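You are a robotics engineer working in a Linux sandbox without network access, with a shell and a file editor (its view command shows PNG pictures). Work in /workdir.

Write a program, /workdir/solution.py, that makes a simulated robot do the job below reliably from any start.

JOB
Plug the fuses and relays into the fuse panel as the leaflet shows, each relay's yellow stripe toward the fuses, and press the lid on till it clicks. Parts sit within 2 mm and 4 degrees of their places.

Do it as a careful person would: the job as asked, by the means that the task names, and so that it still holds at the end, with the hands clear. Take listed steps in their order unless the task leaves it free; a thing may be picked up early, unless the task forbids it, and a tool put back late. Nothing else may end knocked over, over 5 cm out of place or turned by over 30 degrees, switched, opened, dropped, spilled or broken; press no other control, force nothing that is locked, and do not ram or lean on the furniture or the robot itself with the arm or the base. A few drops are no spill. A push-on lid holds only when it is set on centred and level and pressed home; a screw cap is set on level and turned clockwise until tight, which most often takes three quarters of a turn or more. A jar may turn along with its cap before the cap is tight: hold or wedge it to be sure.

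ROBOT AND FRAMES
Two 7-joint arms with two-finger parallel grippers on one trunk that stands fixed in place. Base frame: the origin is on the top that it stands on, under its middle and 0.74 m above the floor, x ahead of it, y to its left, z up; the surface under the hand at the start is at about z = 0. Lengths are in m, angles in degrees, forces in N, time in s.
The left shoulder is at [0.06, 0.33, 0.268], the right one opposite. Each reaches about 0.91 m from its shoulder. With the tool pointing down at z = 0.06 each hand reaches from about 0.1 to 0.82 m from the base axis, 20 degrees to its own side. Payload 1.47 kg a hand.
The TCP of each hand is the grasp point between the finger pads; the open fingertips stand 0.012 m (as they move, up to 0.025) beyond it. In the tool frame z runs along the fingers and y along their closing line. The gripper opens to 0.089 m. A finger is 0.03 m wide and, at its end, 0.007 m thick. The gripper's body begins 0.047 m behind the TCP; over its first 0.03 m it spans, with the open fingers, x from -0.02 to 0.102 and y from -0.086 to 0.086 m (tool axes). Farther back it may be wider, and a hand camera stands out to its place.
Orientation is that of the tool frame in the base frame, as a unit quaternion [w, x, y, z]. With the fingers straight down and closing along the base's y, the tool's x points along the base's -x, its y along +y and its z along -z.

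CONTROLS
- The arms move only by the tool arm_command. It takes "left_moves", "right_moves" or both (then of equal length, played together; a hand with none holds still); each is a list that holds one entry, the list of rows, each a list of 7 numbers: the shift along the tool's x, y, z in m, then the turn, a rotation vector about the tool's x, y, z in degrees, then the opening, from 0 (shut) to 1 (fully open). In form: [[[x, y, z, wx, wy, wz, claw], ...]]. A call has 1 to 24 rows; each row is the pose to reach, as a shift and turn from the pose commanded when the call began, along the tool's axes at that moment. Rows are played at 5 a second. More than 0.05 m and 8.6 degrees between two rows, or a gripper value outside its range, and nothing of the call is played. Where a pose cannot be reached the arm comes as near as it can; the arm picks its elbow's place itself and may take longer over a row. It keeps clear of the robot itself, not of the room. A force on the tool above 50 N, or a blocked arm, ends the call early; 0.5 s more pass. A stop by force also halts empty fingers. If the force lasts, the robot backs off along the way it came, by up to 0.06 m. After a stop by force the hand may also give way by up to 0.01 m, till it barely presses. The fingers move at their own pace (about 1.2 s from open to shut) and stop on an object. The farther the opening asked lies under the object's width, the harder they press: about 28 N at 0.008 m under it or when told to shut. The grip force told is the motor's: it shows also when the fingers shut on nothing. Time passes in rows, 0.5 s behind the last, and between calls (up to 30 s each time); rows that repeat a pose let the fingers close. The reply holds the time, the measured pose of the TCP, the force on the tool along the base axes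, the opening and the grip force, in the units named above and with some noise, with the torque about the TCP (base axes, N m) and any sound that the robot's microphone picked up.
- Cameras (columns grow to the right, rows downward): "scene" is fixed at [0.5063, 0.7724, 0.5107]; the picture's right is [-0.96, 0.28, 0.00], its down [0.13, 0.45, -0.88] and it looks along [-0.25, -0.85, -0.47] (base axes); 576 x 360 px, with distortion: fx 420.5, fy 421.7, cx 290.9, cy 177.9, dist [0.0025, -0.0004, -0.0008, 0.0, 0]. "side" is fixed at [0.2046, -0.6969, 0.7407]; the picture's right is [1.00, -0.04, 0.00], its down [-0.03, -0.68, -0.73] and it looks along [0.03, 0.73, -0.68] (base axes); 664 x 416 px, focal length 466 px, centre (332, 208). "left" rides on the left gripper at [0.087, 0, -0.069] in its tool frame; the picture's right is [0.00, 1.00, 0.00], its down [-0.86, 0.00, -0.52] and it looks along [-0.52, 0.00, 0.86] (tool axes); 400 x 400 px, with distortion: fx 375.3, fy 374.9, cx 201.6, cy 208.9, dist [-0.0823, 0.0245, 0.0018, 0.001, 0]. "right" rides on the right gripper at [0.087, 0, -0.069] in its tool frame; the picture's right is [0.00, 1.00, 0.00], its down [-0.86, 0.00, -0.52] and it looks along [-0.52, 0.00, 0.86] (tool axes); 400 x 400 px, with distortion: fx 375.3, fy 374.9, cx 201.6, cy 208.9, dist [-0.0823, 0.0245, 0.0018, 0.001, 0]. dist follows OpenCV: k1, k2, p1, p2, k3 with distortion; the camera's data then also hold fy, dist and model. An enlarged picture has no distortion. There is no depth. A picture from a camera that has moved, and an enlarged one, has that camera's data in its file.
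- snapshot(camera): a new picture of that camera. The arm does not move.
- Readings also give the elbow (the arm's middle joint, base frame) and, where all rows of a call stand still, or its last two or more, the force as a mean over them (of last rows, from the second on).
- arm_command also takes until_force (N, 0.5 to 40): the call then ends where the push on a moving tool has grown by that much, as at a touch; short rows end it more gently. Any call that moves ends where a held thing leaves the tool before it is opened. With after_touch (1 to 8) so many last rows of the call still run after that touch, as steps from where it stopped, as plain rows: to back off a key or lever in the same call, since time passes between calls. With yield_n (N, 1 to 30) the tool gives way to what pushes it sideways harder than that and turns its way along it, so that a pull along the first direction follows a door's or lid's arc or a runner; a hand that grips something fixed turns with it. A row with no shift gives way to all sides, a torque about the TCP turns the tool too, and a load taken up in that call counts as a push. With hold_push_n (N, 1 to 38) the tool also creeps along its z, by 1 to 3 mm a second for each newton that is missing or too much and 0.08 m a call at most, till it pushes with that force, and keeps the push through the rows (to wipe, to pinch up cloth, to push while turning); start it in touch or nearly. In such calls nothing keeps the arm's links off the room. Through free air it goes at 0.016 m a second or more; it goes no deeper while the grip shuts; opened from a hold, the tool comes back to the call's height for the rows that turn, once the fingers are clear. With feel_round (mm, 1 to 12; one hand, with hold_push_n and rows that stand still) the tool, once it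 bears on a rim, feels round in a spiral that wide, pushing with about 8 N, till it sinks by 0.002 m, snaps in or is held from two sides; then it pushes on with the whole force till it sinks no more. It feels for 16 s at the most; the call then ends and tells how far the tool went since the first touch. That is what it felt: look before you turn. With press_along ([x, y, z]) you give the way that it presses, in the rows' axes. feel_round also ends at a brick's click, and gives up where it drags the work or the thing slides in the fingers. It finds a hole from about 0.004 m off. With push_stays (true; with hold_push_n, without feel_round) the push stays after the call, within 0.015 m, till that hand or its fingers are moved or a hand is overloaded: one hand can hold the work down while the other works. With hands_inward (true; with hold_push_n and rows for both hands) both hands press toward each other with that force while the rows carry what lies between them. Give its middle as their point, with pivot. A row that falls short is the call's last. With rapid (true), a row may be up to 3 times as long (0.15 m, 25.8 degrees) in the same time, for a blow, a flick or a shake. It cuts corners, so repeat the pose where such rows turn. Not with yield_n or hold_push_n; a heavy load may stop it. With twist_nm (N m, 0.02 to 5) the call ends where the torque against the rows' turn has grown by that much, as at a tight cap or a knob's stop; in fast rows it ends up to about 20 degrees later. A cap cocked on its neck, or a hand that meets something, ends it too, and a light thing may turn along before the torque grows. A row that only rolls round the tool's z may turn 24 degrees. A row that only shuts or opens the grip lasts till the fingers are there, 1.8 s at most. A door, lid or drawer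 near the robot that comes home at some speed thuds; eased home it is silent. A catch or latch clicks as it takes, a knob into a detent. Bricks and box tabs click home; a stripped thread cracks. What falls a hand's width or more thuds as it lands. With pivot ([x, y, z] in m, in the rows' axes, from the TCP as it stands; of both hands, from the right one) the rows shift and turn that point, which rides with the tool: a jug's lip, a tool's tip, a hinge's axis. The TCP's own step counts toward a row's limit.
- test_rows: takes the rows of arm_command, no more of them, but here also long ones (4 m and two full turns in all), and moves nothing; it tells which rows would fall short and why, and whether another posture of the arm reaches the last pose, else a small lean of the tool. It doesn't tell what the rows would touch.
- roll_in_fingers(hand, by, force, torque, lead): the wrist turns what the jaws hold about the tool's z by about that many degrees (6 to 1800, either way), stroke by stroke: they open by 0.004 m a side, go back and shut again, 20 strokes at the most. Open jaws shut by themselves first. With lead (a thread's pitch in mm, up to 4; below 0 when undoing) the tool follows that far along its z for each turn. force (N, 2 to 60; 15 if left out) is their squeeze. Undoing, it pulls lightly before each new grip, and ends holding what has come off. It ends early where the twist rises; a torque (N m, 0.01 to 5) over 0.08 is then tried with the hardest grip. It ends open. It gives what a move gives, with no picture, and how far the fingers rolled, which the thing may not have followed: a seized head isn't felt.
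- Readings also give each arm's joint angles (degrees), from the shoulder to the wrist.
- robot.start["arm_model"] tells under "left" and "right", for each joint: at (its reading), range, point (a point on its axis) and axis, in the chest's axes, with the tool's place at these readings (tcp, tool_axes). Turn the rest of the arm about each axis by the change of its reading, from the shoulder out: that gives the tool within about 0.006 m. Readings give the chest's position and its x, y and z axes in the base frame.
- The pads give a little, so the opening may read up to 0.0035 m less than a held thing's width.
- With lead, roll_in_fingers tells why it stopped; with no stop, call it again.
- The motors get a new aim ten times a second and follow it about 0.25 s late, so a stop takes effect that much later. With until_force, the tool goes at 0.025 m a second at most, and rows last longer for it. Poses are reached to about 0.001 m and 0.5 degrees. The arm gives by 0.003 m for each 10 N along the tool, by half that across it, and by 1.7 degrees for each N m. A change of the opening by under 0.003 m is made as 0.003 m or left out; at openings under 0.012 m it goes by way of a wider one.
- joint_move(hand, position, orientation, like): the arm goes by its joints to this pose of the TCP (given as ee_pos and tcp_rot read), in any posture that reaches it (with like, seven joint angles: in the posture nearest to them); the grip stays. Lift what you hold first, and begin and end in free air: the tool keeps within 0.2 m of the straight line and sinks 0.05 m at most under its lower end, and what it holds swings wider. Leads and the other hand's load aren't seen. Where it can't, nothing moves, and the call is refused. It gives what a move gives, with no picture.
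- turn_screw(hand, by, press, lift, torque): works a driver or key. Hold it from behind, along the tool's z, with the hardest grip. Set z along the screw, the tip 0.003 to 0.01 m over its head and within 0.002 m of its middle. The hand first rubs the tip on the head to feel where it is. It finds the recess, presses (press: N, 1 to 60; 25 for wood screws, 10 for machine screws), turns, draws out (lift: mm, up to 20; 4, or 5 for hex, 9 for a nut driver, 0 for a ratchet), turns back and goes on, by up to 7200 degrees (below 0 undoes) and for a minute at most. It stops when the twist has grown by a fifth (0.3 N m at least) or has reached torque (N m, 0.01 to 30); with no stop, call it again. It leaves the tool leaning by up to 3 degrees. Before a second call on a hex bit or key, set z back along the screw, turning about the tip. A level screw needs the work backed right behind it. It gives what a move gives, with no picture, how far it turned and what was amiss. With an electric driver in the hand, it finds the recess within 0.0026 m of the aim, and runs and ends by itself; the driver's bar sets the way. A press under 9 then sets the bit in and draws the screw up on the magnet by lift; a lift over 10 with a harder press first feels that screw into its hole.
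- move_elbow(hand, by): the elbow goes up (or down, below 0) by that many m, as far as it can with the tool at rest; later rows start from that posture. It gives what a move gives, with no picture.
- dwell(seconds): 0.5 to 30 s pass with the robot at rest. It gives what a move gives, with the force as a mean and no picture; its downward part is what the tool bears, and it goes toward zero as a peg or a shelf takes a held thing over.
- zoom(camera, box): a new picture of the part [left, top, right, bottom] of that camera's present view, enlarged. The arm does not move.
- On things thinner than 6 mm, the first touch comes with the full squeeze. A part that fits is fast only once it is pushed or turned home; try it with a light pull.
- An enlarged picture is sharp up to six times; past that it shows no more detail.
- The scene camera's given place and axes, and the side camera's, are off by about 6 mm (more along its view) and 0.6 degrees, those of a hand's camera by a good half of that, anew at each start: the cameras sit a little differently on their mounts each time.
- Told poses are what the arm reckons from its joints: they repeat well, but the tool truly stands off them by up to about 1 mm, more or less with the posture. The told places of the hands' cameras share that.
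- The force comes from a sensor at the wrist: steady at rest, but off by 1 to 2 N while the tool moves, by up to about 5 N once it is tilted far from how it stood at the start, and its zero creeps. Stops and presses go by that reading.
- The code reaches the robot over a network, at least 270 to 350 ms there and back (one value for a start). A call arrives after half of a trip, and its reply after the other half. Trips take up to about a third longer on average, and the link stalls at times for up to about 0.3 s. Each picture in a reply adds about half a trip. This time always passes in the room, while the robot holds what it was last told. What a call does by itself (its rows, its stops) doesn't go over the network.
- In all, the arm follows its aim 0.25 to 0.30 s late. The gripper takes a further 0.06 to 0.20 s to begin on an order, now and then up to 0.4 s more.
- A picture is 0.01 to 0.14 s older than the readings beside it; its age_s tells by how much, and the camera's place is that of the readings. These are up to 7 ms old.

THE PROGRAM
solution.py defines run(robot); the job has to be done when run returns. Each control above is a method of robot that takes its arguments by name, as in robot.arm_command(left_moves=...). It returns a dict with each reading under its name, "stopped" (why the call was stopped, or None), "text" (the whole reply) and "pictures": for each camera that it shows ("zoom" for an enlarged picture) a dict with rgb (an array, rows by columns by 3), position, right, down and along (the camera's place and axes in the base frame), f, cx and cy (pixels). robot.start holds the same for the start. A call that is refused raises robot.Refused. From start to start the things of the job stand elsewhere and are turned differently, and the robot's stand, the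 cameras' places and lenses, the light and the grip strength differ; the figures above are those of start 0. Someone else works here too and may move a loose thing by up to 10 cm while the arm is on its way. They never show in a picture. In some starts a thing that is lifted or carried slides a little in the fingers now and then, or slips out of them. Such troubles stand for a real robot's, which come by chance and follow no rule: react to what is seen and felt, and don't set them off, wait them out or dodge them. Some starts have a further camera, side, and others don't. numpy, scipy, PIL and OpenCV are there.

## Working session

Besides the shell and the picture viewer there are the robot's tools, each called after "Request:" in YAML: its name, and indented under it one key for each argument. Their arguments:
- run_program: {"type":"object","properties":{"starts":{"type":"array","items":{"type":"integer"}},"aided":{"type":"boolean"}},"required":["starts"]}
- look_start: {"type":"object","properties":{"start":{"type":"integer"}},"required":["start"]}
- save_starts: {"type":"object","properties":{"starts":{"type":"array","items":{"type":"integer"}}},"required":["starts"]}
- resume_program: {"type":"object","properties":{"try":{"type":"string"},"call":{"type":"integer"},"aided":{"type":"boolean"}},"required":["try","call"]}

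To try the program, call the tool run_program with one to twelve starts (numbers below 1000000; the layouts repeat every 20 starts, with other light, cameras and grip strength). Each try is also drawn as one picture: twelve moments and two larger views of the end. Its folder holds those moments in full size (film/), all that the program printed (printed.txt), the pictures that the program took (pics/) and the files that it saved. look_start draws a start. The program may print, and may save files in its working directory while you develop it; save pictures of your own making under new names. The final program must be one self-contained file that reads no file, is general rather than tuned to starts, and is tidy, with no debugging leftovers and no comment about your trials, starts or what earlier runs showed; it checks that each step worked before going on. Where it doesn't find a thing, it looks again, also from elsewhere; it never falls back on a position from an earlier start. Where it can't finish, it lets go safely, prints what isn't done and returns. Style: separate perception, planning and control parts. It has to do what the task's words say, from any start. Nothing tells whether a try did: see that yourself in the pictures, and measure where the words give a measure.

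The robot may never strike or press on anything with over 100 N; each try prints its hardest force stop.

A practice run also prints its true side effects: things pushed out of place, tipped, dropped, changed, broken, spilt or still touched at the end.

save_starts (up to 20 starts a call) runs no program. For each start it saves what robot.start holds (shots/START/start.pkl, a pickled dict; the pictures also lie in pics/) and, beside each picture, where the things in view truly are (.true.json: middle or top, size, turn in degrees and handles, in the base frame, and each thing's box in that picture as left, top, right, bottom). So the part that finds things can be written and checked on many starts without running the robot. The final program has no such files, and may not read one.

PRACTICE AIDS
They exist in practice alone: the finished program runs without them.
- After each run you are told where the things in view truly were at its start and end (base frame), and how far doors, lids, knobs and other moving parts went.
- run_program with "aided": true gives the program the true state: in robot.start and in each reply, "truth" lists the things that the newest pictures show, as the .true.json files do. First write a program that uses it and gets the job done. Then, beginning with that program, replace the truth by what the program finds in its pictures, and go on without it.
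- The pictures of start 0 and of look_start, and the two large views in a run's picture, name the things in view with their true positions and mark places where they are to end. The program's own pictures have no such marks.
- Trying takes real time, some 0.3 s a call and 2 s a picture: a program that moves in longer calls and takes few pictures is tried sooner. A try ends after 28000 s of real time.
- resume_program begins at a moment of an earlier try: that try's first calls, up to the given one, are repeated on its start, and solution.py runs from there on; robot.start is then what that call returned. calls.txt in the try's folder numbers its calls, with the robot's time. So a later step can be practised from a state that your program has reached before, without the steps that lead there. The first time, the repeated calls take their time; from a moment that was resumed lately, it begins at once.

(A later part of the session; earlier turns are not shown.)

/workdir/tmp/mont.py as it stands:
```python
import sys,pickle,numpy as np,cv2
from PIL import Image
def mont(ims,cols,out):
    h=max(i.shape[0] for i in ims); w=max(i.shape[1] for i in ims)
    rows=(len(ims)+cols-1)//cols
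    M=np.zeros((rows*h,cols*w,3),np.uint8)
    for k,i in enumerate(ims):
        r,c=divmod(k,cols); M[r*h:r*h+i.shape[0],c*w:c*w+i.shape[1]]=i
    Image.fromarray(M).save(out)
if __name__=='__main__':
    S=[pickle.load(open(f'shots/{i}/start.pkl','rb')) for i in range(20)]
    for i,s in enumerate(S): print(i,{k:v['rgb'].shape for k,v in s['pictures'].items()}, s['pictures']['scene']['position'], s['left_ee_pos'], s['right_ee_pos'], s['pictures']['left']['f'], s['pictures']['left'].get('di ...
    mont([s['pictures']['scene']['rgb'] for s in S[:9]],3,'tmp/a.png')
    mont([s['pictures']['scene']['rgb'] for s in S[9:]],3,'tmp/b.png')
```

Request:
run_program:
  starts: [42,43,45,47,49,17,52,55]

```text
start 42: the program ran to its end; ended at 1219 s after 555 calls; force stops 0; side effects: none; picture: runs/016_start42/film.png
truly, at the start (base frame, m): maxi fuse middle [0.426, -0.204, 0.004], turned 117.0 degrees; maxi fuse middle [0.169, -0.081, 0.004], turned -120.0 degrees; maxi fuse middle [0.222, -0.183, 0.004], turned 13.0 degrees; maxi fuse middle [0.422, 0.199, 0.004], turned 65.0 degrees; maxi fuse middle [0.094, -0.007, 0.004], turned 58.0 degrees; maxi fuse middle [0.477, -0.145, 0.004], turned 123.0 degrees; plug-in relay middle [0.423, -0.443, 0.014], turned 10.0 degrees; plug-in relay middle [0.461, -0.29, 0.014], turned 65.0 degrees; plug-in relay middle [0.232, -0.076, 0.014], turned 158.0 degrees; plug-in relay middle [0.156, -0.288, 0.014], turned -18.0 degrees; fuse panel lid middle [0.436, 0.004, 0.031], turned 85.0 degrees; fuse leaflet middle [0.648, -0.081, 0.133], turned -88.0 degrees
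truly, at the end (base frame, m): maxi fuse middle [0.286, -0.053, 0.042], turned -90.0 degrees; maxi fuse middle [0.286, -0.177, 0.041], turned -90.0 degrees; maxi fuse middle [0.286, -0.116, 0.041], turned -90.0 degrees; maxi fuse middle [0.286, -0.022, 0.041], turned -90.0 degrees; maxi fuse middle [0.286, -0.085, 0.041], turned -90.0 degrees; maxi fuse middle [0.286, -0.146, 0.041], turned -90.0 degrees; plug-in relay middle [0.334, -0.077, 0.043], turned -90.0 degrees; plug-in relay middle [0.334, -0.17, 0.043], turned -90.0 degrees; plug-in relay middle [0.334, -0.03, 0.043], turned -90.0 degrees; plug-in relay middle [0.334, -0.123, 0.043], turned -90.0 degrees; fuse panel lid middle [0.31, -0.1, 0.058], turned 90.0 degrees; trailer hub middle [0.29, 0.535, 0.03], turned -90.0 degrees
left [] calls 555 pics 107 t 1218.7 cpu 161

start 43: the program ran to its end; ended at 1437 s after 675 calls; force stops 0; side effects: none; picture: runs/016_start43/film.png
truly, at the start (base frame, m): maxi fuse middle [0.146, -0.037, 0.004], turned 126.0 degrees; maxi fuse middle [0.146, 0.161, 0.004], turned -72.0 degrees; maxi fuse middle [0.232, 0.179, 0.004], turned -4.0 degrees; maxi fuse middle [0.333, -0.018, 0.005], turned 59.0 degrees; maxi fuse middle [0.205, -0.255, 0.004], turned -148.0 degrees; maxi fuse middle [0.445, 0.053, 0.004], turned 131.0 degrees; plug-in relay middle [0.408, -0.24, 0.014], turned -25.0 degrees; plug-in relay middle [0.452, -0.315, 0.014], turned 151.0 degrees; plug-in relay middle [0.215, -0.132, 0.014], turned -147.0 degrees; plug-in relay middle [0.26, -0.498, 0.014], turned 0.0 degrees; fuse panel lid middle [0.44, -0.092, 0.031], turned -95.0 degrees; fuse leaflet middle [0.633, -0.168, 0.133], turned -91.0 degrees
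truly, at the end (base frame, m): maxi fuse middle [0.286, -0.103, 0.041], turned -90.0 degrees; maxi fuse middle [0.286, -0.227, 0.041], turned -90.0 degrees; maxi fuse middle [0.286, -0.166, 0.041], turned -90.0 degrees; maxi fuse middle [0.286, -0.073, 0.041], turned -90.0 degrees; maxi fuse middle [0.286, -0.134, 0.041], turned -90.0 degrees; maxi fuse middle [0.286, -0.196, 0.041], turned -90.0 degrees; plug-in relay middle [0.334, -0.127, 0.043], turned -90.0 degrees; plug-in relay middle [0.334, -0.22, 0.043], turned -90.0 degrees; plug-in relay middle [0.334, -0.08, 0.043], turned -90.0 degrees; plug-in relay middle [0.334, -0.173, 0.043], turned -90.0 degrees; fuse panel lid middle [0.31, -0.15, 0.058], turned -90.0 degrees; hub leaflet middle [0.609, 0.65, 0.133], turned -90.0 degrees
R1: the relay has slid too far for handing over
F1: a fuse is out of reach
F2: the fuse has slid too far for handing over
left [] calls 675 pics 153 t 1436.6 cpu 133

start 45: the program ran to its end; ended at 1159 s after 545 calls; force stops 0; side effects: none; picture: runs/016_start45/film.png
truly, at the start (base frame, m): maxi fuse middle [0.348, 0.01, 0.004], turned -72.0 degrees; maxi fuse middle [0.278, 0.123, 0.008], turned -1.0 degrees; maxi fuse middle [0.464, 0.06, 0.004], turned -168.0 degrees; maxi fuse middle [0.256, 0.37, 0.004], turned -36.0 degrees; maxi fuse middle [0.454, -0.026, 0.004], turned 4.0 degrees; maxi fuse middle [0.29, -0.122, 0.006], turned 0.0 degrees; plug-in relay middle [0.37, -0.05, 0.014], turned 54.0 degrees; plug-in relay middle [0.164, 0.065, 0.014], turned -82.0 degrees; plug-in relay middle [0.379, -0.249, 0.014], turned -74.0 degrees; plug-in relay middle [0.162, -0.078, 0.014], turned 170.0 degrees; fuse panel lid middle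 [0.417, 0.222, 0.031], turned -87.0 degrees; fuse leaflet middle [0.599, 0.024, 0.133], turned -89.0 degrees
truly, at the end (base frame, m): maxi fuse middle [0.236, 0.047, 0.041], turned -90.0 degrees; maxi fuse middle [0.236, -0.077, 0.041], turned -90.0 degrees; maxi fuse middle [0.236, -0.015, 0.041], turned -90.0 degrees; maxi fuse middle [0.236, 0.078, 0.041], turned -90.0 degrees; maxi fuse middle [0.236, 0.016, 0.041], turned 90.0 degrees; maxi fuse middle [0.236, -0.046, 0.041], turned 90.0 degrees; plug-in relay middle [0.284, 0.023, 0.043], turned -90.0 degrees; plug-in relay middle [0.284, -0.07, 0.043], turned -90.0 degrees; plug-in relay middle [0.284, 0.07, 0.043], turned -90.0 degrees; plug-in relay middle [0.284, -0.023, 0.043], turned -90.0 degrees; fuse panel lid middle [0.26, 0.0, 0.058], turned -90.0 degrees; trailer hub middle [0.24, 0.635, 0.03], turned -90.0 degrees
left [] calls 545 pics 110 t 1159.0 cpu 103

start 47: the program ran to its end; ended at 1246 s after 597 calls; force stops 0; side effects: none; picture: runs/016_start47/film.png
truly, at the start (base frame, m): maxi fuse middle [0.345, 0.136, 0.004], turned 164.0 degrees; maxi fuse middle [0.409, 0.118, 0.004], turned 75.0 degrees; maxi fuse middle [0.371, 0.288, 0.004], turned 17.0 degrees; maxi fuse middle [0.395, 0.23, 0.004], turned 70.0 degrees; maxi fuse middle [0.144, 0.263, 0.004], turned -7.0 degrees; maxi fuse middle [0.276, 0.369, 0.004], turned 5.0 degrees; plug-in relay middle [0.162, -0.173, 0.014], turned -61.0 degrees; plug-in relay middle [0.394, -0.309, 0.014], turned 23.0 degrees; plug-in relay middle [0.428, -0.2, 0.014], turned -58.0 degrees; plug-in relay middle [0.22, -0.308, 0.014], turned 179.0 degrees; fuse panel lid middle [0.41, -0.031, 0.031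], turned -93.0 degrees; fuse leaflet middle [0.592, -0.04, 0.133], turned -92.0 degrees
truly, at the end (base frame, m): maxi fuse middle [0.236, 0.047, 0.041], turned -90.0 degrees; maxi fuse middle [0.236, -0.077, 0.041], turned -90.0 degrees; maxi fuse middle [0.236, -0.015, 0.041], turned -90.0 degrees; maxi fuse middle [0.236, 0.078, 0.041], turned -90.0 degrees; maxi fuse middle [0.236, 0.016, 0.041], turned -90.0 degrees; maxi fuse middle [0.236, -0.046, 0.041], turned -90.0 degrees; plug-in relay middle [0.284, 0.023, 0.043], turned -90.0 degrees; plug-in relay middle [0.284, -0.07, 0.043], turned -90.0 degrees; plug-in relay middle [0.284, 0.07, 0.043], turned -90.0 degrees; plug-in relay middle [0.284, -0.023, 0.043], turned -90.0 degrees; fuse panel lid middle [0.26, 0.0, 0.058], turned -90.0 degrees; trailer hub middle [0.24, 0.635, 0.03], turned -90.0 degrees
R2: the relay was not between the fingers
lid: the lid is not in the right hand
left [] calls 597 pics 123 t 1245.6 cpu 113

start 49: the program ran to its end; ended at 1086 s after 542 calls; force stops 0; side effects: none; picture: runs/016_start49/film.png
truly, at the start (base frame, m): maxi fuse middle [0.225, 0.088, 0.004], turned 66.0 degrees; maxi fuse middle [0.494, 0.189, 0.004], turned 36.0 degrees; maxi fuse middle [0.299, 0.279, 0.004], turned -99.0 degrees; maxi fuse middle [0.48, 0.124, 0.004], turned -54.0 degrees; maxi fuse middle [0.13, 0.086, 0.004], turned -72.0 degrees; maxi fuse middle [0.19, 0.162, 0.004], turned -154.0 degrees; plug-in relay middle [0.117, -0.223, 0.014], turned 172.0 degrees; plug-in relay middle [0.296, -0.182, 0.018], turned -152.0 degrees; plug-in relay middle [0.16, -0.031, 0.014], turned -121.0 degrees; plug-in relay middle [0.202, -0.248, 0.014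], turned 36.0 degrees; fuse panel lid middle [0.444, -0.032, 0.031], turned -79.0 degrees; fuse leaflet middle [0.641, -0.085, 0.133], turned -87.0 degrees
truly, at the end (base frame, m): maxi fuse middle [0.286, -0.003, 0.041], turned -90.0 degrees; maxi fuse middle [0.286, -0.127, 0.041], turned -90.0 degrees; maxi fuse middle [0.286, -0.065, 0.041], turned -90.0 degrees; maxi fuse middle [0.286, 0.027, 0.041], turned -90.0 degrees; maxi fuse middle [0.286, -0.035, 0.041], turned -90.0 degrees; maxi fuse middle [0.286, -0.097, 0.041], turned -90.0 degrees; plug-in relay middle [0.334, -0.027, 0.043], turned -90.0 degrees; plug-in relay middle [0.334, -0.12, 0.043], turned -90.0 degrees; plug-in relay middle [0.334, 0.02, 0.043], turned -90.0 degrees; plug-in relay middle [0.334, -0.073, 0.043], turned -90.0 degrees; fuse panel lid middle [0.31, -0.05, 0.058], turned -90.0 degrees; trailer hub middle [0.29, 0.585, 0.03], turned -90.0 degrees
left [] calls 542 pics 103 t 1085.4 cpu 95

start 17: the program ran to its end; ended at 1201 s after 576 calls; force stops 0; side effects: none; picture: runs/016_start17/film.png
truly, at the start (base frame, m): maxi fuse middle [0.125, 0.175, 0.004], turned -14.0 degrees; maxi fuse middle [0.119, 0.059, 0.004], turned 28.0 degrees; maxi fuse middle [0.204, 0.128, 0.004], turned -11.0 degrees; maxi fuse middle [0.236, 0.071, 0.004], turned -78.0 degrees; maxi fuse middle [0.232, -0.005, 0.004], turned -60.0 degrees; maxi fuse middle [0.309, 0.427, 0.004], turned 7.0 degrees; plug-in relay middle [0.417, -0.111, 0.014], turned 19.0 degrees; plug-in relay middle [0.212, -0.092, 0.014], turned -85.0 degrees; plug-in relay middle [0.457, -0.202, 0.014], turned -131.0 degrees; plug-in relay middle [0.479, -0.102, 0.014], turned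 151.0 degrees; fuse panel lid middle [0.435, 0.066, 0.031], turned 88.0 degrees; fuse leaflet middle [0.644, 0.05, 0.133], turned -90.0 degrees
truly, at the end (base frame, m): maxi fuse middle [0.286, 0.096, 0.041], turned -90.0 degrees; maxi fuse middle [0.286, -0.027, 0.041], turned -90.0 degrees; maxi fuse middle [0.286, 0.034, 0.041], turned -90.0 degrees; maxi fuse middle [0.286, 0.128, 0.041], turned -90.0 degrees; maxi fuse middle [0.286, 0.066, 0.041], turned -90.0 degrees; maxi fuse middle [0.286, 0.003, 0.041], turned -90.0 degrees; plug-in relay middle [0.334, 0.073, 0.043], turned -90.0 degrees; plug-in relay middle [0.334, -0.02, 0.044], turned -90.0 degrees; plug-in relay middle [0.334, 0.12, 0.043], turned -90.0 degrees; plug-in relay middle [0.334, 0.027, 0.043], turned -90.0 degrees; fuse panel lid middle [0.31, 0.05, 0.058], turned 90.0 degrees; trailer hub middle [0.29, 0.685, 0.03], turned -90.0 degrees
F6: the fuse has slid too far for handing over
left [] calls 576 pics 112 t 1201.2 cpu 92

start 52: the program ran to its end; ended at 1429 s after 678 calls; force stops 0; side effects: none; picture: runs/016_start52/film.png
truly, at the start (base frame, m): maxi fuse middle [0.433, 0.248, 0.004], turned 126.0 degrees; maxi fuse middle [0.232, 0.241, 0.004], turned 131.0 degrees; maxi fuse middle [0.324, -0.18, 0.008], turned -27.0 degrees; maxi fuse middle [0.413, 0.094, 0.004], turned -74.0 degrees; maxi fuse middle [0.395, 0.167, 0.004], turned 130.0 degrees; maxi fuse middle [0.202, -0.086, 0.004], turned 97.0 degrees; plug-in relay middle [0.422, -0.291, 0.014], turned -89.0 degrees; plug-in relay middle [0.453, -0.193, 0.014], turned -71.0 degrees; plug-in relay middle [0.139, -0.033, 0.014], turned 173.0 degrees; plug-in relay middle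 [0.2, -0.401, 0.014], turned -144.0 degrees; fuse panel lid middle [0.436, -0.045, 0.031], turned -91.0 degrees; fuse leaflet middle [0.635, -0.068, 0.133], turned -90.0 degrees
truly, at the end (base frame, m): maxi fuse middle [0.286, -0.003, 0.041], turned -90.0 degrees; maxi fuse middle [0.286, -0.127, 0.041], turned -90.0 degrees; maxi fuse middle [0.286, -0.065, 0.041], turned -90.0 degrees; maxi fuse middle [0.286, 0.028, 0.041], turned -90.0 degrees; maxi fuse middle [0.286, -0.034, 0.041], turned -90.0 degrees; maxi fuse middle [0.286, -0.096, 0.041], turned -90.0 degrees; plug-in relay middle [0.334, -0.027, 0.043], turned -90.0 degrees; plug-in relay middle [0.334, -0.12, 0.043], turned -90.0 degrees; plug-in relay middle [0.334, 0.02, 0.043], turned -91.0 degrees; plug-in relay middle [0.334, -0.073, 0.043], turned -90.0 degrees; fuse panel lid middle [0.31, -0.05, 0.058], turned -90.0 degrees; trailer hub middle [0.29, 0.585, 0.03], turned -90.0 degrees
R4: the relay could not be made out in the fingers
left [] calls 678 pics 154 t 1429.2 cpu 152

start 55: the program ran to its end; ended at 1514 s after 687 calls; force stops 0; side effects: none; picture: runs/016_start55/film.png
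truly, at the start (base frame, m): maxi fuse middle [0.133, 0.108, 0.004], turned 137.0 degrees; maxi fuse middle [0.39, 0.151, 0.004], turned 54.0 degrees; maxi fuse middle [0.092, 0.0, 0.004], turned -81.0 degrees; maxi fuse middle [0.003, 0.125, 0.004], turned -87.0 degrees; maxi fuse middle [0.22, 0.34, 0.004], turned 158.0 degrees; maxi fuse middle [0.419, 0.323, 0.004], turned 74.0 degrees; plug-in relay middle [0.39, -0.238, 0.014], turned 177.0 degrees; plug-in relay middle [0.322, -0.161, 0.014], turned -147.0 degrees; plug-in relay middle [0.078, -0.12, 0.014], turned 98.0 degrees; plug-in relay middle [0.205, -0.14, 0.014], turned -91.0 degrees; fuse panel lid middle [0.338, 0.002, 0.031], turned -100.0 degrees; fuse leaflet middle [0.543, -0.063, 0.133], turned -88.0 degrees
truly, at the end (base frame, m): maxi fuse middle [0.186, 0.047, 0.041], turned 90.0 degrees; maxi fuse middle [0.186, -0.078, 0.041], turned -90.0 degrees; maxi fuse middle [0.186, -0.015, 0.041], turned -90.0 degrees; maxi fuse middle [0.186, 0.078, 0.041], turned -90.0 degrees; maxi fuse middle [0.186, 0.015, 0.041], turned -90.0 degrees; maxi fuse middle [0.186, -0.047, 0.041], turned -90.0 degrees; plug-in relay middle [0.234, 0.023, 0.043], turned -90.0 degrees; plug-in relay middle [0.234, -0.07, 0.043], turned -90.0 degrees; plug-in relay middle [0.234, 0.07, 0.043], turned -90.0 degrees; plug-in relay middle [0.234, -0.023, 0.043], turned -90.0 degrees; fuse panel lid middle [0.21, 0.0, 0.058], turned -90.0 degrees; trailer hub middle [0.19, 0.635, 0.03], turned -90.0 degrees; hub leaflet middle [0.509, 0.8, 0.133], turned -90.0 degrees
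F1: the fuse was not between the fingers
left [] calls 687 pics 136 t 1513.6 cpu 196
```

```bash
cd /workdir && ls && wc -l src/*.py && cat mk.sh && ls runs 2>/dev/null | tail -20; ls -d */ | head -40
```

```text
__pycache__
dev
mk.sh
pics
runs
shots
solution.py
src
start0
tmp
   175 src/10_geometry.py
    69 src/20_shapes.py
    42 src/22_kinds.py
    93 src/30_view.py
    94 src/32_panel.py
   147 src/34_fit.py
   141 src/36_parts.py
    97 src/37_fixtures.py
   107 src/40_scene.py
    57 src/50_kinematics.py
    47 src/52_assign.py
   223 src/54_grasps.py
    51 src/56_views.py
   178 src/70_arm.py
    65 src/72_cell.py
   206 src/74_scout.py
   174 src/76_handling.py
   169 src/78_fitting.py
    73 src/80_job.py
  2208 total
#!/bin/bash
# mk.sh [extra files]: build solution.py from the modules
cd /workdir; for f in src/[1-8]*.py "$@"; do cat $f; echo; done | cat -s > /dev/null
python3 - "$@" <<'PY'
import sys,glob
fs=sorted(glob.glob('src/[1-8]*.py'))+sys.argv[1:]
open('solution.py','w').write('\n\n\n'.join(open(f).read().strip('\n') for f in fs)+'\n')
PY
python3 -m py_compile solution.py && wc -l solution.py
013_start10
014_start10
015_start17
015_start40
015_start41
015_start42
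015_start43
015_start44
015_start45
015_start47
015_start48
015_start49
016_start17
016_start42
016_start43
016_start45
016_start47
016_start49
016_start52
016_start55
__pycache__/
dev/
pics/
runs/
shots/
src/
start0/
tmp/
```

```bash
cd /workdir && cat dev/tr.sh dev/hook.py dev/ins.py dev/load.py dev/ed.py
```

```text
#!/bin/bash
# tr.sh start from to [full]
f=$(ls -d /workdir/runs/*_start$1 | tail -1)/trace.txt
if [ -n "$4" ]; then awk -v a=$2 -v b=$3 '$1>=a && $1<=b' $f | sed 's/   */  /g' | cut -c1-${W:-190}
else awk -v a=$2 -v b=$3 '$1>=a && $1<=b' $f | grep -v '~ [aj] \|picture\|fit_part\|fit_lid\|survey(\|choose(\|reach_for(\|= True' | sed 's/   */  /g' | cut -c1-${W:-190}; fi
import pickle, time, traceback
_run=run
LOG=[]; _ctx=[]; _state={}
def _fmt(a):
    if isinstance(a,Part): return f'{a.kind.name}@{np.round(a.middle*1000).astype(int).tolist()}'
    if isinstance(a,Arm): return a.side
    if isinstance(a,Kind): return a.name
    if isinstance(a,Grasp): return 'G(c%.1f w%.0f o%.0f)'%(a.cost,a.width*1e3,a.opening*1e3)
    if isinstance(a,View): return 'v%d'%getattr(a,'no',-1)
    if isinstance(a,np.ndarray) and a.shape==(4,4): s=step_between(np.eye(4),a); return f'P{np.round(s[:3]*1000,1).tolist()}{np.round(s[3:],1).tolist()}'
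    if isinstance(a,np.ndarray): return str(np.round(a,3).tolist()) if a.size<5 else 'arr'
    if isinstance(a,(list,tuple)): return '['+','.join(map(_fmt,a))+']' if len(a)<4 else f'[{len(a)}]'
    if callable(a): return '.'
    if isinstance(a,float): return '%.4g'%a
    if isinstance(a,(Scene,Scout,Cell,Handler,Fitter,Job)): return '.'
    return str(a)
_out=open('trace.txt','w')
def _say(s): _out.write('%4d %6.1f '%(_state.get('n',0),_state.get('t',0))+'  '*len(_ctx)+s+'\n'); _out.flush()
def _wrap(owner,name,enter=True):
    f=owner[name] if isinstance(owner,dict) else getattr(owner,name)
    def g(*a,**k):
        head=f'{name}({", ".join(x for x in map(_fmt,a) if x!=".")})'
        if enter: _say(head)
        _ctx.append(name)
        try: r=f(*a,**k)
        except Trouble as e: _ctx.pop(); _say(f'!! {name}: {e}'); raise
        _ctx.pop()
        if not enter: _say(head+' = '+_fmt(r))
        elif r is not None: _say('= '+_fmt(r))
        return r
    if isinstance(owner,dict): owner[name]=g
    else: setattr(owner,name,g)
for _n in 'find_panel calibrate find_trays read_leaflet survey inspect confirm choose'.split(): _wrap(Scout,_n)
for _n in 'reach_for come_down pick lay_down push make_room fetch hand_over'.split(): _wrap(Handler,_n)
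for _n in 'plug line_up push_home stands_in press_head pull_out take_lid close_lid put_lid_back'.split(): _wrap(Fitter,_n)
for _n in 'persist recover'.split(): _wrap(Job,_n)
for _n in 'fit_part refit_part fit_held find_stripe choose_part fit_lid'.split(): _wrap(globals(),_n,False)
_look=Arm.look
def _look2(s,points=None):
    v=_look(s,points); v.no=len(LOG)
    LOG.append(dict(tag='%d %s'%(v.no,_ctx[-1] if _ctx else ''),side=s.side,rgb=v.rgb,told=v.told,pose=v.pose.copy(),focal=v.focal,centre=v.centre,distortion=v.distortion,tcp=s.tcp,opening=s.opening,ctx=list(_ctx),hands=[(a.tcp,a.opening) for a in _state['arms']]))
    _say(f'picture {v.no} {s.side}'+(' zoom' if points is not None else '')); return v
Arm.look=_look2
_init=Job.__init__
def _init2(s,robot): _init(s,robot); _state['arms']=s.cell.arms; _state['job']=s
Job.__init__=_init2
def run(robot):
    def spy(name):
        f=getattr(robot,name)
        def g(**k):
            side=k.get('hand') or ('left' if 'left_moves' in k else 'right')
            try: o=f(**k)
            except robot.Refused as e: _state['n']=_state.get('n',0)+1; _say(f'~ {name} {side} REFUSED {str(e)[:60]} {np.round(k.get("position",0),3).tolist()} {np.round(k.get("orientation",0),3).tolist()} {np.round(k.get("like",0)).tolist()}'); raise
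            _state['n']=_state.get('n',0)+1
            if name in('arm_command','joint_move'):
                _state['t']=o['time_s']
                extra=[l[:90] for l in o['text'].splitlines() if not l.startswith(('time','left','right','chest','head','stops so far'))]
                opts={x:y for x,y in k.items() if x in('until_force','hold_push_n','feel_round')}
                _say(f'~ {name[0]} {side} {np.round(np.array(o[side+"_ee_pos"])*1000,1).tolist()} F{o[side+"_wrist_force"]} o{o[side+"_opening"]*1000:.1f} {opts or ""} {extra or ""}')
            return o
        setattr(robot,name,g)
    for n in('arm_command','joint_move','snapshot','zoom'): spy(n)
    t0=time.process_time()
    try: _run(robot)
    except Exception: traceback.print_exc(limit=-3)
    job=_state['job']
    print('left',job.left_to_do,'calls',_state['n'],'pics',len(LOG),'t',_state['t'],'cpu %.0f'%(time.process_time()-t0))
    for l in LOG: l['rgb']=cv2.imencode('.png',l['rgb'])[1]
    pickle.dump(dict(log=LOG,panel=job.scene.panel,trays=job.scene.trays,leaflet=job.scene.leaflet,plan=job.scene.plan,seated={k:p.samples for k,p in job.scene.seated.items()}),open('log.pkl','wb'))
import sys,glob,re,numpy as np
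from scipy.spatial.transform import Rotation as R
for r in sorted(glob.glob(f'/workdir/runs/{sys.argv[1]}_start*')):
    L=open(r+'/trace.txt').read().splitlines(); out=[]
    for i,l in enumerate(L):
        if ' plug(' in l: sock=l.split(', ')[1][:2]; side=l.split('(')[1][0]
        if 'close_lid' in l: sock='lid'; tilt=0
        if 'fit_held' in l:
            rv=eval(re.findall(r'\]\[([^\]]*)\]\]$',l)[0]); tilt=np.degrees(np.arcsin(R.from_rotvec(rv,degrees=True).as_matrix()[0,2]))
        if ' push_home(' in l:
            home=eval(re.search(r'P(\[[^\]]*\])',l).group(1)); S=[]
            for m in L[i+1:]:
                if '~ a' not in m: break
                S.append(m)
            pos=[np.array(eval(re.search(r'(\[[^\]]*\]) F',m).group(1))) for m in S]
            k=[j for j,m in enumerate(S) if 'until_force' in m]
            if not k: out.append(sock+'?'); continue
            k=k[0]; snap=[re.search(r'push_n.: (\d+)',m) for m in S if 'snap' in m or 'click' in m]
            d=pos[-1]-pos[k-1]
            out.append(f"{sock}{side} t{tilt:.0f} h{pos[k][2]-home[2]:.0f}{'*' if any('feel_round' in m for m in S) else ''} d{d[0]:.1f},{d[1]:.1f} s{(snap[0].group(1) if snap[0] else '+') if snap else 'NO'}")
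        if 'press_head(' in l: out.append('HEAD')
    print(r.split('start')[1],' | '.join(out))
import sys,json,glob,pickle,time,os
from PIL import Image
sys.path.insert(0,'/workdir/tmp')
from mont import mont
for _f in sorted(glob.glob('/workdir/src/[1-8]*.py')): exec(compile(open(_f).read(),_f,'exec'))
np.set_printoptions(precision=3,suppress=True,linewidth=170)
def loadpic(f):
    j=json.load(open(f.replace('.png','.json'))); j['rgb']=np.array(Image.open(f).convert('RGB')); return j
def truth(layout):
    T={}
    for f in glob.glob(f'/workdir/shots/{layout%20}/pics/*.true.json'):
        for t in json.load(open(f))['things']: T[(t['name'],tuple(t['centre']))]=t
    return list(T.values())
def asview(l,mount=None):
    v=View.__new__(View); v.rgb=l['rgb']; v.told=l['told']; v.pose=l['pose'].copy(); v.focal=l['focal']; v.centre=l['centre']; v.distortion=l['distortion']; v.size=np.array(v.rgb.shape[1::-1]); v.blockers=[]
    return v
def log(run): return pickle.load(open(f'/workdir/runs/{run}/log.pkl','rb'))
def show(L,cols=6,size=300,out='/workdir/tmp/a.png'):
    ims=[]
    for l in L:
        im,tag=(l['rgb'],l['tag']+' '+l['side']) if isinstance(l,dict) else l
        f=size/max(im.shape[:2]); im=cv2.resize(im,None,fx=f,fy=f,interpolation=cv2.INTER_AREA); cv2.putText(im,tag,(3,12),0,0.45,(255,0,255),1); ims.append(im)
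    mont(ims,cols,out)
RUNS=sorted(os.path.basename(d) for d in glob.glob('/workdir/runs/01[01]_start*'))
def fixed(run):
    """log with mounts recomputed"""
    f=f'/workdir/tmp/fix_{run}.pkl'
    if os.path.exists(f): return pickle.load(open(f,'rb'))
    L=log(run); p=find_panel(asview(L[0])); fit={}
    for side in('left','right'): fit[side]=calibrate([asview(l) for l in L if l['tag']=='cal' and l['side']==side],p)
    panel=upright(np.r_[(fit['left'][1][:2,3]+fit['right'][1][:2,3])/2,PANEL_HEIGHT],(yaw_of(fit['left'][1])+yaw_of(fit['right'][1]))/2)
    L=[l for l in L if l['tag']!='fit']
    for l in L:
        m,q=fit[l['side']]; w=shift(panel[:3,3]-q[:3,3]); l['pose']=w@l['told']@m; l['tcp']=w@l['tcp']
    pickle.dump((L,panel),open(f,'wb')); return L,panel
def draw(v,outline,pose,col=(255,0,255),im=None):
    im=v.rgb.copy() if im is None else im
    for p in v.project(outline.seen(v,pose)[0]): cv2.circle(im,(int(round(p[0]*8)),int(round(p[1]*8))),10,col,-1,cv2.LINE_AA,3)
    return im
def groups(L):
    G={}
    for l in L:
        if l['tag'] in('part','near'): G.setdefault(tuple(l['truth']['centre']),[]).append(l)
    return list(G.values())
def last(start): return sorted(glob.glob(f'/workdir/runs/*_start{start}'))[-1]
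def log2(start):
    D=pickle.load(open((last(start) if isinstance(start,int) else '/workdir/runs/'+start)+'/log.pkl','rb'))
    for l in D['log']: l['rgb']=cv2.imdecode(l['rgb'],1)
    return D
def sub(f,a,b,n=1):
    f='/workdir/'+f; s=open(f).read(); assert s.count(a)>=1,(f,a); open(f,'w').write(s.replace(a,b) if n==0 else s.replace(a,b,n))
def cut(f,a,b,new):
    f='/workdir/'+f; s=open(f).read(); i=s.index(a); j=s.index(b,i) if b else len(s); open(f,'w').write(s[:i]+new+s[j:])
```

```bash
cd /workdir && cat src/10_geometry.py src/20_shapes.py src/22_kinds.py src/30_view.py
```

```text
"""Plug the relays and fuses into the fuse panel as the leaflet shows and press the lid on.

The parts lie on their sides. One hand picks a part up by the pin end of its body, the other
takes it over by its head, holds it over its socket and presses it home. All places come from the
hand cameras, which are first calibrated on the slots of the panel.

The file has five parts: geometry, shapes, perception, planning and control; the job is last.
Lengths are in metres, angles in degrees, and a pose is a 4 x 4 matrix.
"""
import functools
import itertools
from dataclasses import dataclass, field, replace

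import cv2
import numpy as np
from scipy.optimize import least_squares, linear_sum_assignment
from scipy.spatial.transform import Rotation

# --------------------------------------------------------------------------------------------------
# Geometry
# --------------------------------------------------------------------------------------------------

X, Y, Z = np.eye(3)
MM = 0.001
inverse = np.linalg.inv
length = np.linalg.norm


def pose_of(rotation=np.eye(3), origin=(0, 0, 0)):
    pose = np.eye(4)
    pose[:3, :3], pose[:3, 3] = rotation, origin
    return pose


def shift(vector):
    return pose_of(origin=vector)


def turn(axis, degrees):
    return pose_of(Rotation.from_rotvec(np.radians(degrees) * np.asarray(axis)).as_matrix())


def frame(x_axis, z_axis, origin=(0, 0, 0)):
    return pose_of(np.c_[x_axis, np.cross(z_axis, x_axis), z_axis], origin)


def upright(origin, yaw):
    return shift(origin) @ turn(Z, yaw)


def placed(pose, origin):
    """The same orientation at another origin."""
    return pose_of(pose[:3, :3], origin)


def apply(pose, points):
    return np.asarray(points) @ pose[:3, :3].T + pose[:3, 3]


def step_pose(step):
    """The pose for a shift and a rotation vector (six numbers)."""
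    return pose_of(Rotation.from_rotvec(np.radians(step[3:])).as_matrix(), step[:3])


def step_between(start, end):
    """The shift and rotation vector that lead from one pose to another, in the first one's axes."""
    relative = inverse(start) @ end
    return np.r_[relative[:3, 3], np.degrees(Rotation.from_matrix(relative[:3, :3]).as_rotvec())]


def gap_between(one, other):
    """Distance and angle between two poses."""
    step = step_between(one, other)
    return length(step[:3]), length(step[3:])


def is_near(one, other, reach, angle):
    distance, turned = gap_between(one, other)
    return distance < reach and turned < angle


def bearing_of(vector):
    return np.degrees(np.arctan2(vector[1], vector[0]))


def yaw_of(pose):
    return bearing_of(pose[:3, 0])


def angle_between(one, other):
    return np.degrees(np.arctan2(length(np.cross(one, other)), np.dot(one, other)))


def turn_toward(one, other, limit=180):
    """The shortest turn that takes one direction to another, or at most so far toward it."""
    axis = np.cross(one, other)
    return turn(axis / (length(axis) + 1e-12), min(angle_between(one, other), limit))


def about(point, rotation):
    return shift(point) @ rotation @ shift(-point)


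def grid(*axes):
    """All combinations of the given coordinates, as an array of points."""
    return np.stack(np.meshgrid(*axes, indexing="ij"), -1)


def level_offsets(reach, pitch, heights=(0,)):
    steps = np.arange(-reach, reach + pitch / 2, pitch)
    return grid(steps, steps, heights).reshape(-1, 3)


class Box:
    def __init__(self, size, centre=(0, 0, 0), pose=np.eye(4)):
        self.half = np.asarray(size, float) / 2
        self.pose = pose @ shift(centre)
        self.top = self.pose[2, 3] + abs(self.pose[2, :3]) @ self.half

    def moved(self, pose):
        return Box(2 * self.half, pose=pose @ self.pose)

    def grown(self, margin):
        return Box(2 * (self.half + margin), pose=self.pose)

    def local(self, points):
        return (points - self.pose[:3, 3]) @ self.pose[:3, :3]

    def corners(self):
        return apply(self.pose, grid(*[(-h, h) for h in self.half]).reshape(-1, 3))

    def surface(self, spacing):
        """Points spread over all six faces."""
        axes = [np.linspace(-h, h, int(np.ceil(2 * h / spacing)) + 1) for h in self.half]
        points = grid(*axes).reshape(-1, 3)
        return apply(self.pose, points[(abs(points) > self.half - 1e-9).any(1)])

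    def distance(self, points):
        """Signed distance of points from the surface."""
        out = abs(self.local(points)) - self.half
        return length(np.maximum(out, 0), axis=-1) + np.minimum(out.max(-1), 0)

    def hides(self, eye, points):
        """Which points lie in or behind the box as seen from the eye."""
        start = self.local(eye)
        way = self.local(points) - start + 1e-12
        half = self.half - 0.05 * MM
        one, other = (-half - start) / way, (half - start) / way
        enter, leave = np.minimum(one, other).max(-1), np.maximum(one, other).min(-1)
        return (enter < leave) & (enter < 1) & (leave > 0)


class Column:
    """An upright cylinder that stands on the table."""

    def __init__(self, x, y, radius, top):
        self.axis, self.radius, self.top = np.array([x, y]), radius, top

    def distance(self, points):
        out = length(points[..., :2] - self.axis, axis=-1) - self.radius
        up = points[..., 2] - self.top
        return np.hypot(np.maximum(out, 0), np.maximum(up, 0)) + np.minimum(np.maximum(out, up), 0)

    def hides(self, eye, points):
        along = np.linspace(0, 1, 24)[:, None, None]
        return (self.distance(points + along * (eye - points)) < 0).any(0)


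def clearance(things, points, enough=0.03):
    """The least distance of the points from the things, as far as that is less than enough."""
    for thing in things:
        low = points[points[:, 2] < thing.top + enough]
        if len(low):
            enough = min(enough, thing.distance(low).min())
    return enough
# --------------------------------------------------------------------------------------------------
# Shapes
# --------------------------------------------------------------------------------------------------

# The panel's frame lies in the middle of its top, x from the fuses toward the relays.
PANEL_HEIGHT = 0.037
SOCKETS = {f"R{k + 1}": np.array([0.0238, 0.06975 - 0.0465 * k, 0]) for k in range(4)}
SOCKETS.update({f"F{k + 1}": np.array([-0.0243, 0.0775 - 0.031 * k, 0]) for k in range(6)})
PIN_OFFSET = 0.0083
# The white frames round the slots of a socket: x, y and the size along x and y.
SLOT_FRAMES = {
    "F": [(-PIN_OFFSET, 0, 0.0106, 0.004), (PIN_OFFSET, 0, 0.0106, 0.004)],
    "R": [(-PIN_OFFSET, 0, 0.009, 0.004), (0, -PIN_OFFSET, 0.009, 0.004),
          (0, PIN_OFFSET, 0.009, 0.004), (PIN_OFFSET, 0, 0.004, 0.009)]}
SLOTS = np.array([np.r_[place[:2], 0, 0] + slot
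                  for name, place in SOCKETS.items() for slot in SLOT_FRAMES[name[0]]])

PANEL_SIZE = np.array([0.110, 0.204])
PANEL_BOXES = [Box((*PANEL_SIZE, 0.027), (0, 0, -0.0235)), Box((0.100, 0.194, 0.010), (0, 0, -0.005)),
               Box((0.023, 0.248, 0.004), (0, 0, -0.035)), Box((0.010, 0.238, 0.007), (0, 0, -0.0335))]
# An empty wooden tray stands off each end of the panel, at about this offset.
TRAY = Box((0.112, 0.112, 0.022), (0, 0, 0.011))
TRAY_OFFSET = np.array([0.005, 0.215, -PANEL_HEIGHT])

# The lid's frame lies in the middle of its rim, y along its length.
LID_SHELL = Box((*PANEL_SIZE, 0.044), (0, 0, 0.022))
LID_HANDLE = Box((0.0118, 0.058, 0.017), (0, 0, 0.0525))
LID_SEAT = shift(-0.010 * Z)

# The leaflet's frame lies in the middle of its lower edge, x up its slanted face.
LEAFLET_SIZE = np.array([0.303, 0.420])
LEAFLET_SLANT = turn(Y, -61)
LEAFLET_STAND = Box((*LEAFLET_SIZE, 0.2), (LEAFLET_SIZE[0] / 2, 0, -0.098))

# The camera post between the arms and the arms' own pedestals.
ROBOT_BODY = [Column(0, 0, 0.053, 0.08), Box((0.203, 0.060, 0.04), (-0.0285, 0, 0.095)),
              Column(-0.01, 0, 0.026, 0.8), Column(0.06, 0.33, 0.066, 0.34), Column(0.06, -0.33, 0.066, 0.34)]

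FULL_OPENING = 0.089
PAD_HALF_WIDTH = 0.015
TOOL_DOWN = turn(Y, 180)


def finger_reach(opening):
    """How far the fingertips stand beyond the tool's centre point."""
    return float(np.interp(opening, (0.025, 0.04, 0.06, FULL_OPENING), (0.025, 0.024, 0.021, 0.012)))


def finger_boxes(opening):
    tip, inner = finger_reach(opening), opening / 2
    return [Box(size, (0, side * (inner + out), tip - back))
            for side in (-1, 1)
            for size, out, back in (((0.030, 0.007, 0.042), 0.0035, 0.021),
                                    ((0.022, 0.006, 0.035), 0.010, 0.0285),
                                    ((0.024, 0.022, 0.030), 0.011, 0.052))]


def palm_boxes(opening):
    """The knuckles, the gripper's body, the box on its back and the camera."""
    return [Box((0.024, opening + 0.104, 0.040), (0, 0, -0.055)), Box((0.080, 0.116, 0.2), (0, 0, -0.146)),
            Box((0.030, 0.040, 0.045), (-0.047, 0, -0.102)), Box((0.075, 0.050, 0.060), (0.075, 0, -0.09))]


@functools.cache
def hand_points(opening_mm):
    """Points on the surface of a hand, in its tool frame."""
    return np.concatenate([box.surface(5 * MM) for box in finger_boxes(opening_mm * MM)]
                          + [box.surface(20 * MM) for box in palm_boxes(opening_mm * MM)])

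class Kind:
    """A fuse or a relay. Its frame lies in the face with the pins, z along them.

    The x axis runs along a fuse's width, and from a relay's stripe to its crosswise pin.
    """

    def __init__(self, name, letter, size, pin_length, pins, rests):
        self.name, self.letter, self.size, self.pin_length = name, letter, np.array(size), pin_length
        self.body = Box(size, (0, 0, -size[2] / 2))
        self.pins = [Box((a, b, pin_length), (x, y, pin_length / 2)) for x, y, a, b in pins]
        self.boxes = [self.body, *self.pins]
        self.middle = self.body.pose[:3, 3]
        self.corners = np.concatenate([box.corners() for box in self.boxes])
        self.surface = np.concatenate([box.surface(3 * MM) for box in self.boxes])
        self.rests = rests

    def resting(self, rest, place, yaw):
        """The pose in which it rests on a level surface with the middle of its body over a place."""
        pose = turn(Z, yaw) @ rest
        low = apply(pose, self.corners)[:, 2].min()
        return shift(place - np.r_[apply(pose, self.middle)[:2], low]) @ pose

    def levelled(self, pose):
        """The nearest pose in which it rests on the table."""
        axis = pose[:3, abs(pose[2, :3]).argmax()]
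        rest = placed(turn_toward(axis * np.sign(axis[2]), Z) @ pose, (0, 0, 0))
        return self.resting(rest, apply(pose, self.middle) * [1, 1, 0], 0)

    def sides_up(self):
        """Its directions that point up when it lies flat."""
        return [X, -X, Y, -Y] if self.size[0] == self.size[1] else [Y, -Y]


FLAT, ON_EDGE = frame(Y, X), frame(Z, X)
PINS_UP, PINS_DOWN = np.eye(4), frame(X, -Z)
FUSE = Kind("fuse", "F", (0.0293, 0.0089, 0.0216), 0.0127,
            [(-PIN_OFFSET, 0, 0.008, 0.0008), (PIN_OFFSET, 0, 0.008, 0.0008)],
            [(FLAT, 360), (ON_EDGE, 360), (PINS_UP, 180)])
RELAY = Kind("relay", "R", (0.028, 0.028, 0.025), 0.012,
             [(-PIN_OFFSET, 0, 0.0063, 0.0008), (0, -PIN_OFFSET, 0.0063, 0.0008),
              (0, PIN_OFFSET, 0.0063, 0.0008), (PIN_OFFSET, 0, 0.0008, 0.0063)],
             [(FLAT, 360), (PINS_UP, 90), (PINS_DOWN, 90)])
# --------------------------------------------------------------------------------------------------
# Perception: cameras
# --------------------------------------------------------------------------------------------------


class View:
    """One picture with the pose and the lens of its camera."""

    def __init__(self, picture, world=np.eye(4), mount=np.eye(4)):
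        axes = np.array([picture["right"], picture["down"], picture["along"]]).T
        self.told = pose_of(Rotation.from_matrix(axes).as_matrix(), picture["position"])
        self.pose = world @ self.told @ mount
        self.rgb = picture["rgb"]
        self.focal = np.array([picture["f"], picture.get("fy", picture["f"])])
        self.centre = np.array([picture["cx"], picture["cy"]]) - 0.5
        self.distortion = np.array(picture.get("dist", np.zeros(5)), float)
        self.size = np.array(self.rgb.shape[1::-1])
        self.blockers = []

    @property
    def eye(self):
        return self.pose[:3, 3]

    def project(self, points):
        local = (np.asarray(points) - self.eye) @ self.pose[:3, :3]
        flat = np.clip(local[..., :2] / np.maximum(local[..., 2:], MM), -1.5, 1.5)
        if self.distortion.any():
            k1, k2, p1, p2, k3 = self.distortion
            x, y = flat[..., 0], flat[..., 1]
            r = x * x + y * y
            swell = 1 + r * (k1 + r * (k2 + r * k3))
            flat = np.stack([x * swell + 2 * p1 * x * y + p2 * (r + 2 * x * x),
                             y * swell + 2 * p2 * x * y + p1 * (r + 2 * y * y)], -1)
        return flat * self.focal + self.centre

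    def rays(self, pixels):
        lens = np.array([[self.focal[0], 0, self.centre[0]], [0, self.focal[1], self.centre[1]],
                         [0, 0, 1]])
        flat = cv2.undistortPoints(np.array(pixels, float).reshape(-1, 1, 2), lens, self.distortion)
        return np.c_[flat[:, 0], np.ones(len(flat))] @ self.pose[:3, :3].T

    def at_height(self, pixels, height):
        """Where the rays through the pixels meet a level plane."""
        rays = self.rays(pixels)
        return self.eye + rays * ((height - self.eye[2]) / rays[:, 2:])

    def pixels_per_metre(self, point):
        return self.focal[0] / ((point - self.eye) @ self.pose[:3, 2])

    def frames(self, points, border=2):
        pixels = self.project(points)
        return ((pixels > border) & (pixels < self.size - 1 - border)).all(-1)

    def shows(self, points):
        """Which points are in the picture and not behind anything known."""
        shown = self.frames(points)
        for blocker in self.blockers:
            shown &= ~blocker.hides(self.eye, points)
        return shown

    def sample(self, points, image=None):
        """The picture's values at a two-dimensional array of points."""
        return read_pixels(self.rgb if image is None else image, self.project(points))

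    def grey(self):
        return cv2.cvtColor(self.rgb, cv2.COLOR_RGB2GRAY).astype(np.float32)


def read_pixels(image, pixels):
    return cv2.remap(image, pixels.astype(np.float32), None, cv2.INTER_LINEAR,
                     borderMode=cv2.BORDER_REPLICATE)


def blur(image, sigma):
    return cv2.GaussianBlur(image, (0, 0), sigma)


def plane_grid(pose, reach_x, reach_y, pitch):
    """Points on the x-y plane of a pose, with its origin in the very middle."""
    nx, ny = round(reach_x / pitch), round(reach_y / pitch)
    return apply(pose, grid(np.arange(-nx, nx + 1) * pitch, np.arange(-ny, ny + 1) * pitch, [0])[:, :, 0])


def peak_of(scores):
    """The highest score and its offset from the middle of the array, finer than one cell."""
    index = np.array(np.unravel_index(scores.argmax(), scores.shape))
    offset = index - (np.array(scores.shape) - 1) / 2
    for axis, unit in enumerate(np.eye(2, dtype=int)):
        if 0 < index[axis] < scores.shape[axis] - 1:
            before, at, after = (scores[tuple(index + k * unit)] for k in (-1, 0, 1))
            offset[axis] += (before - after) / (2 * (before - 2 * at + after) - 1e-9)
    return scores.max(), offset
```

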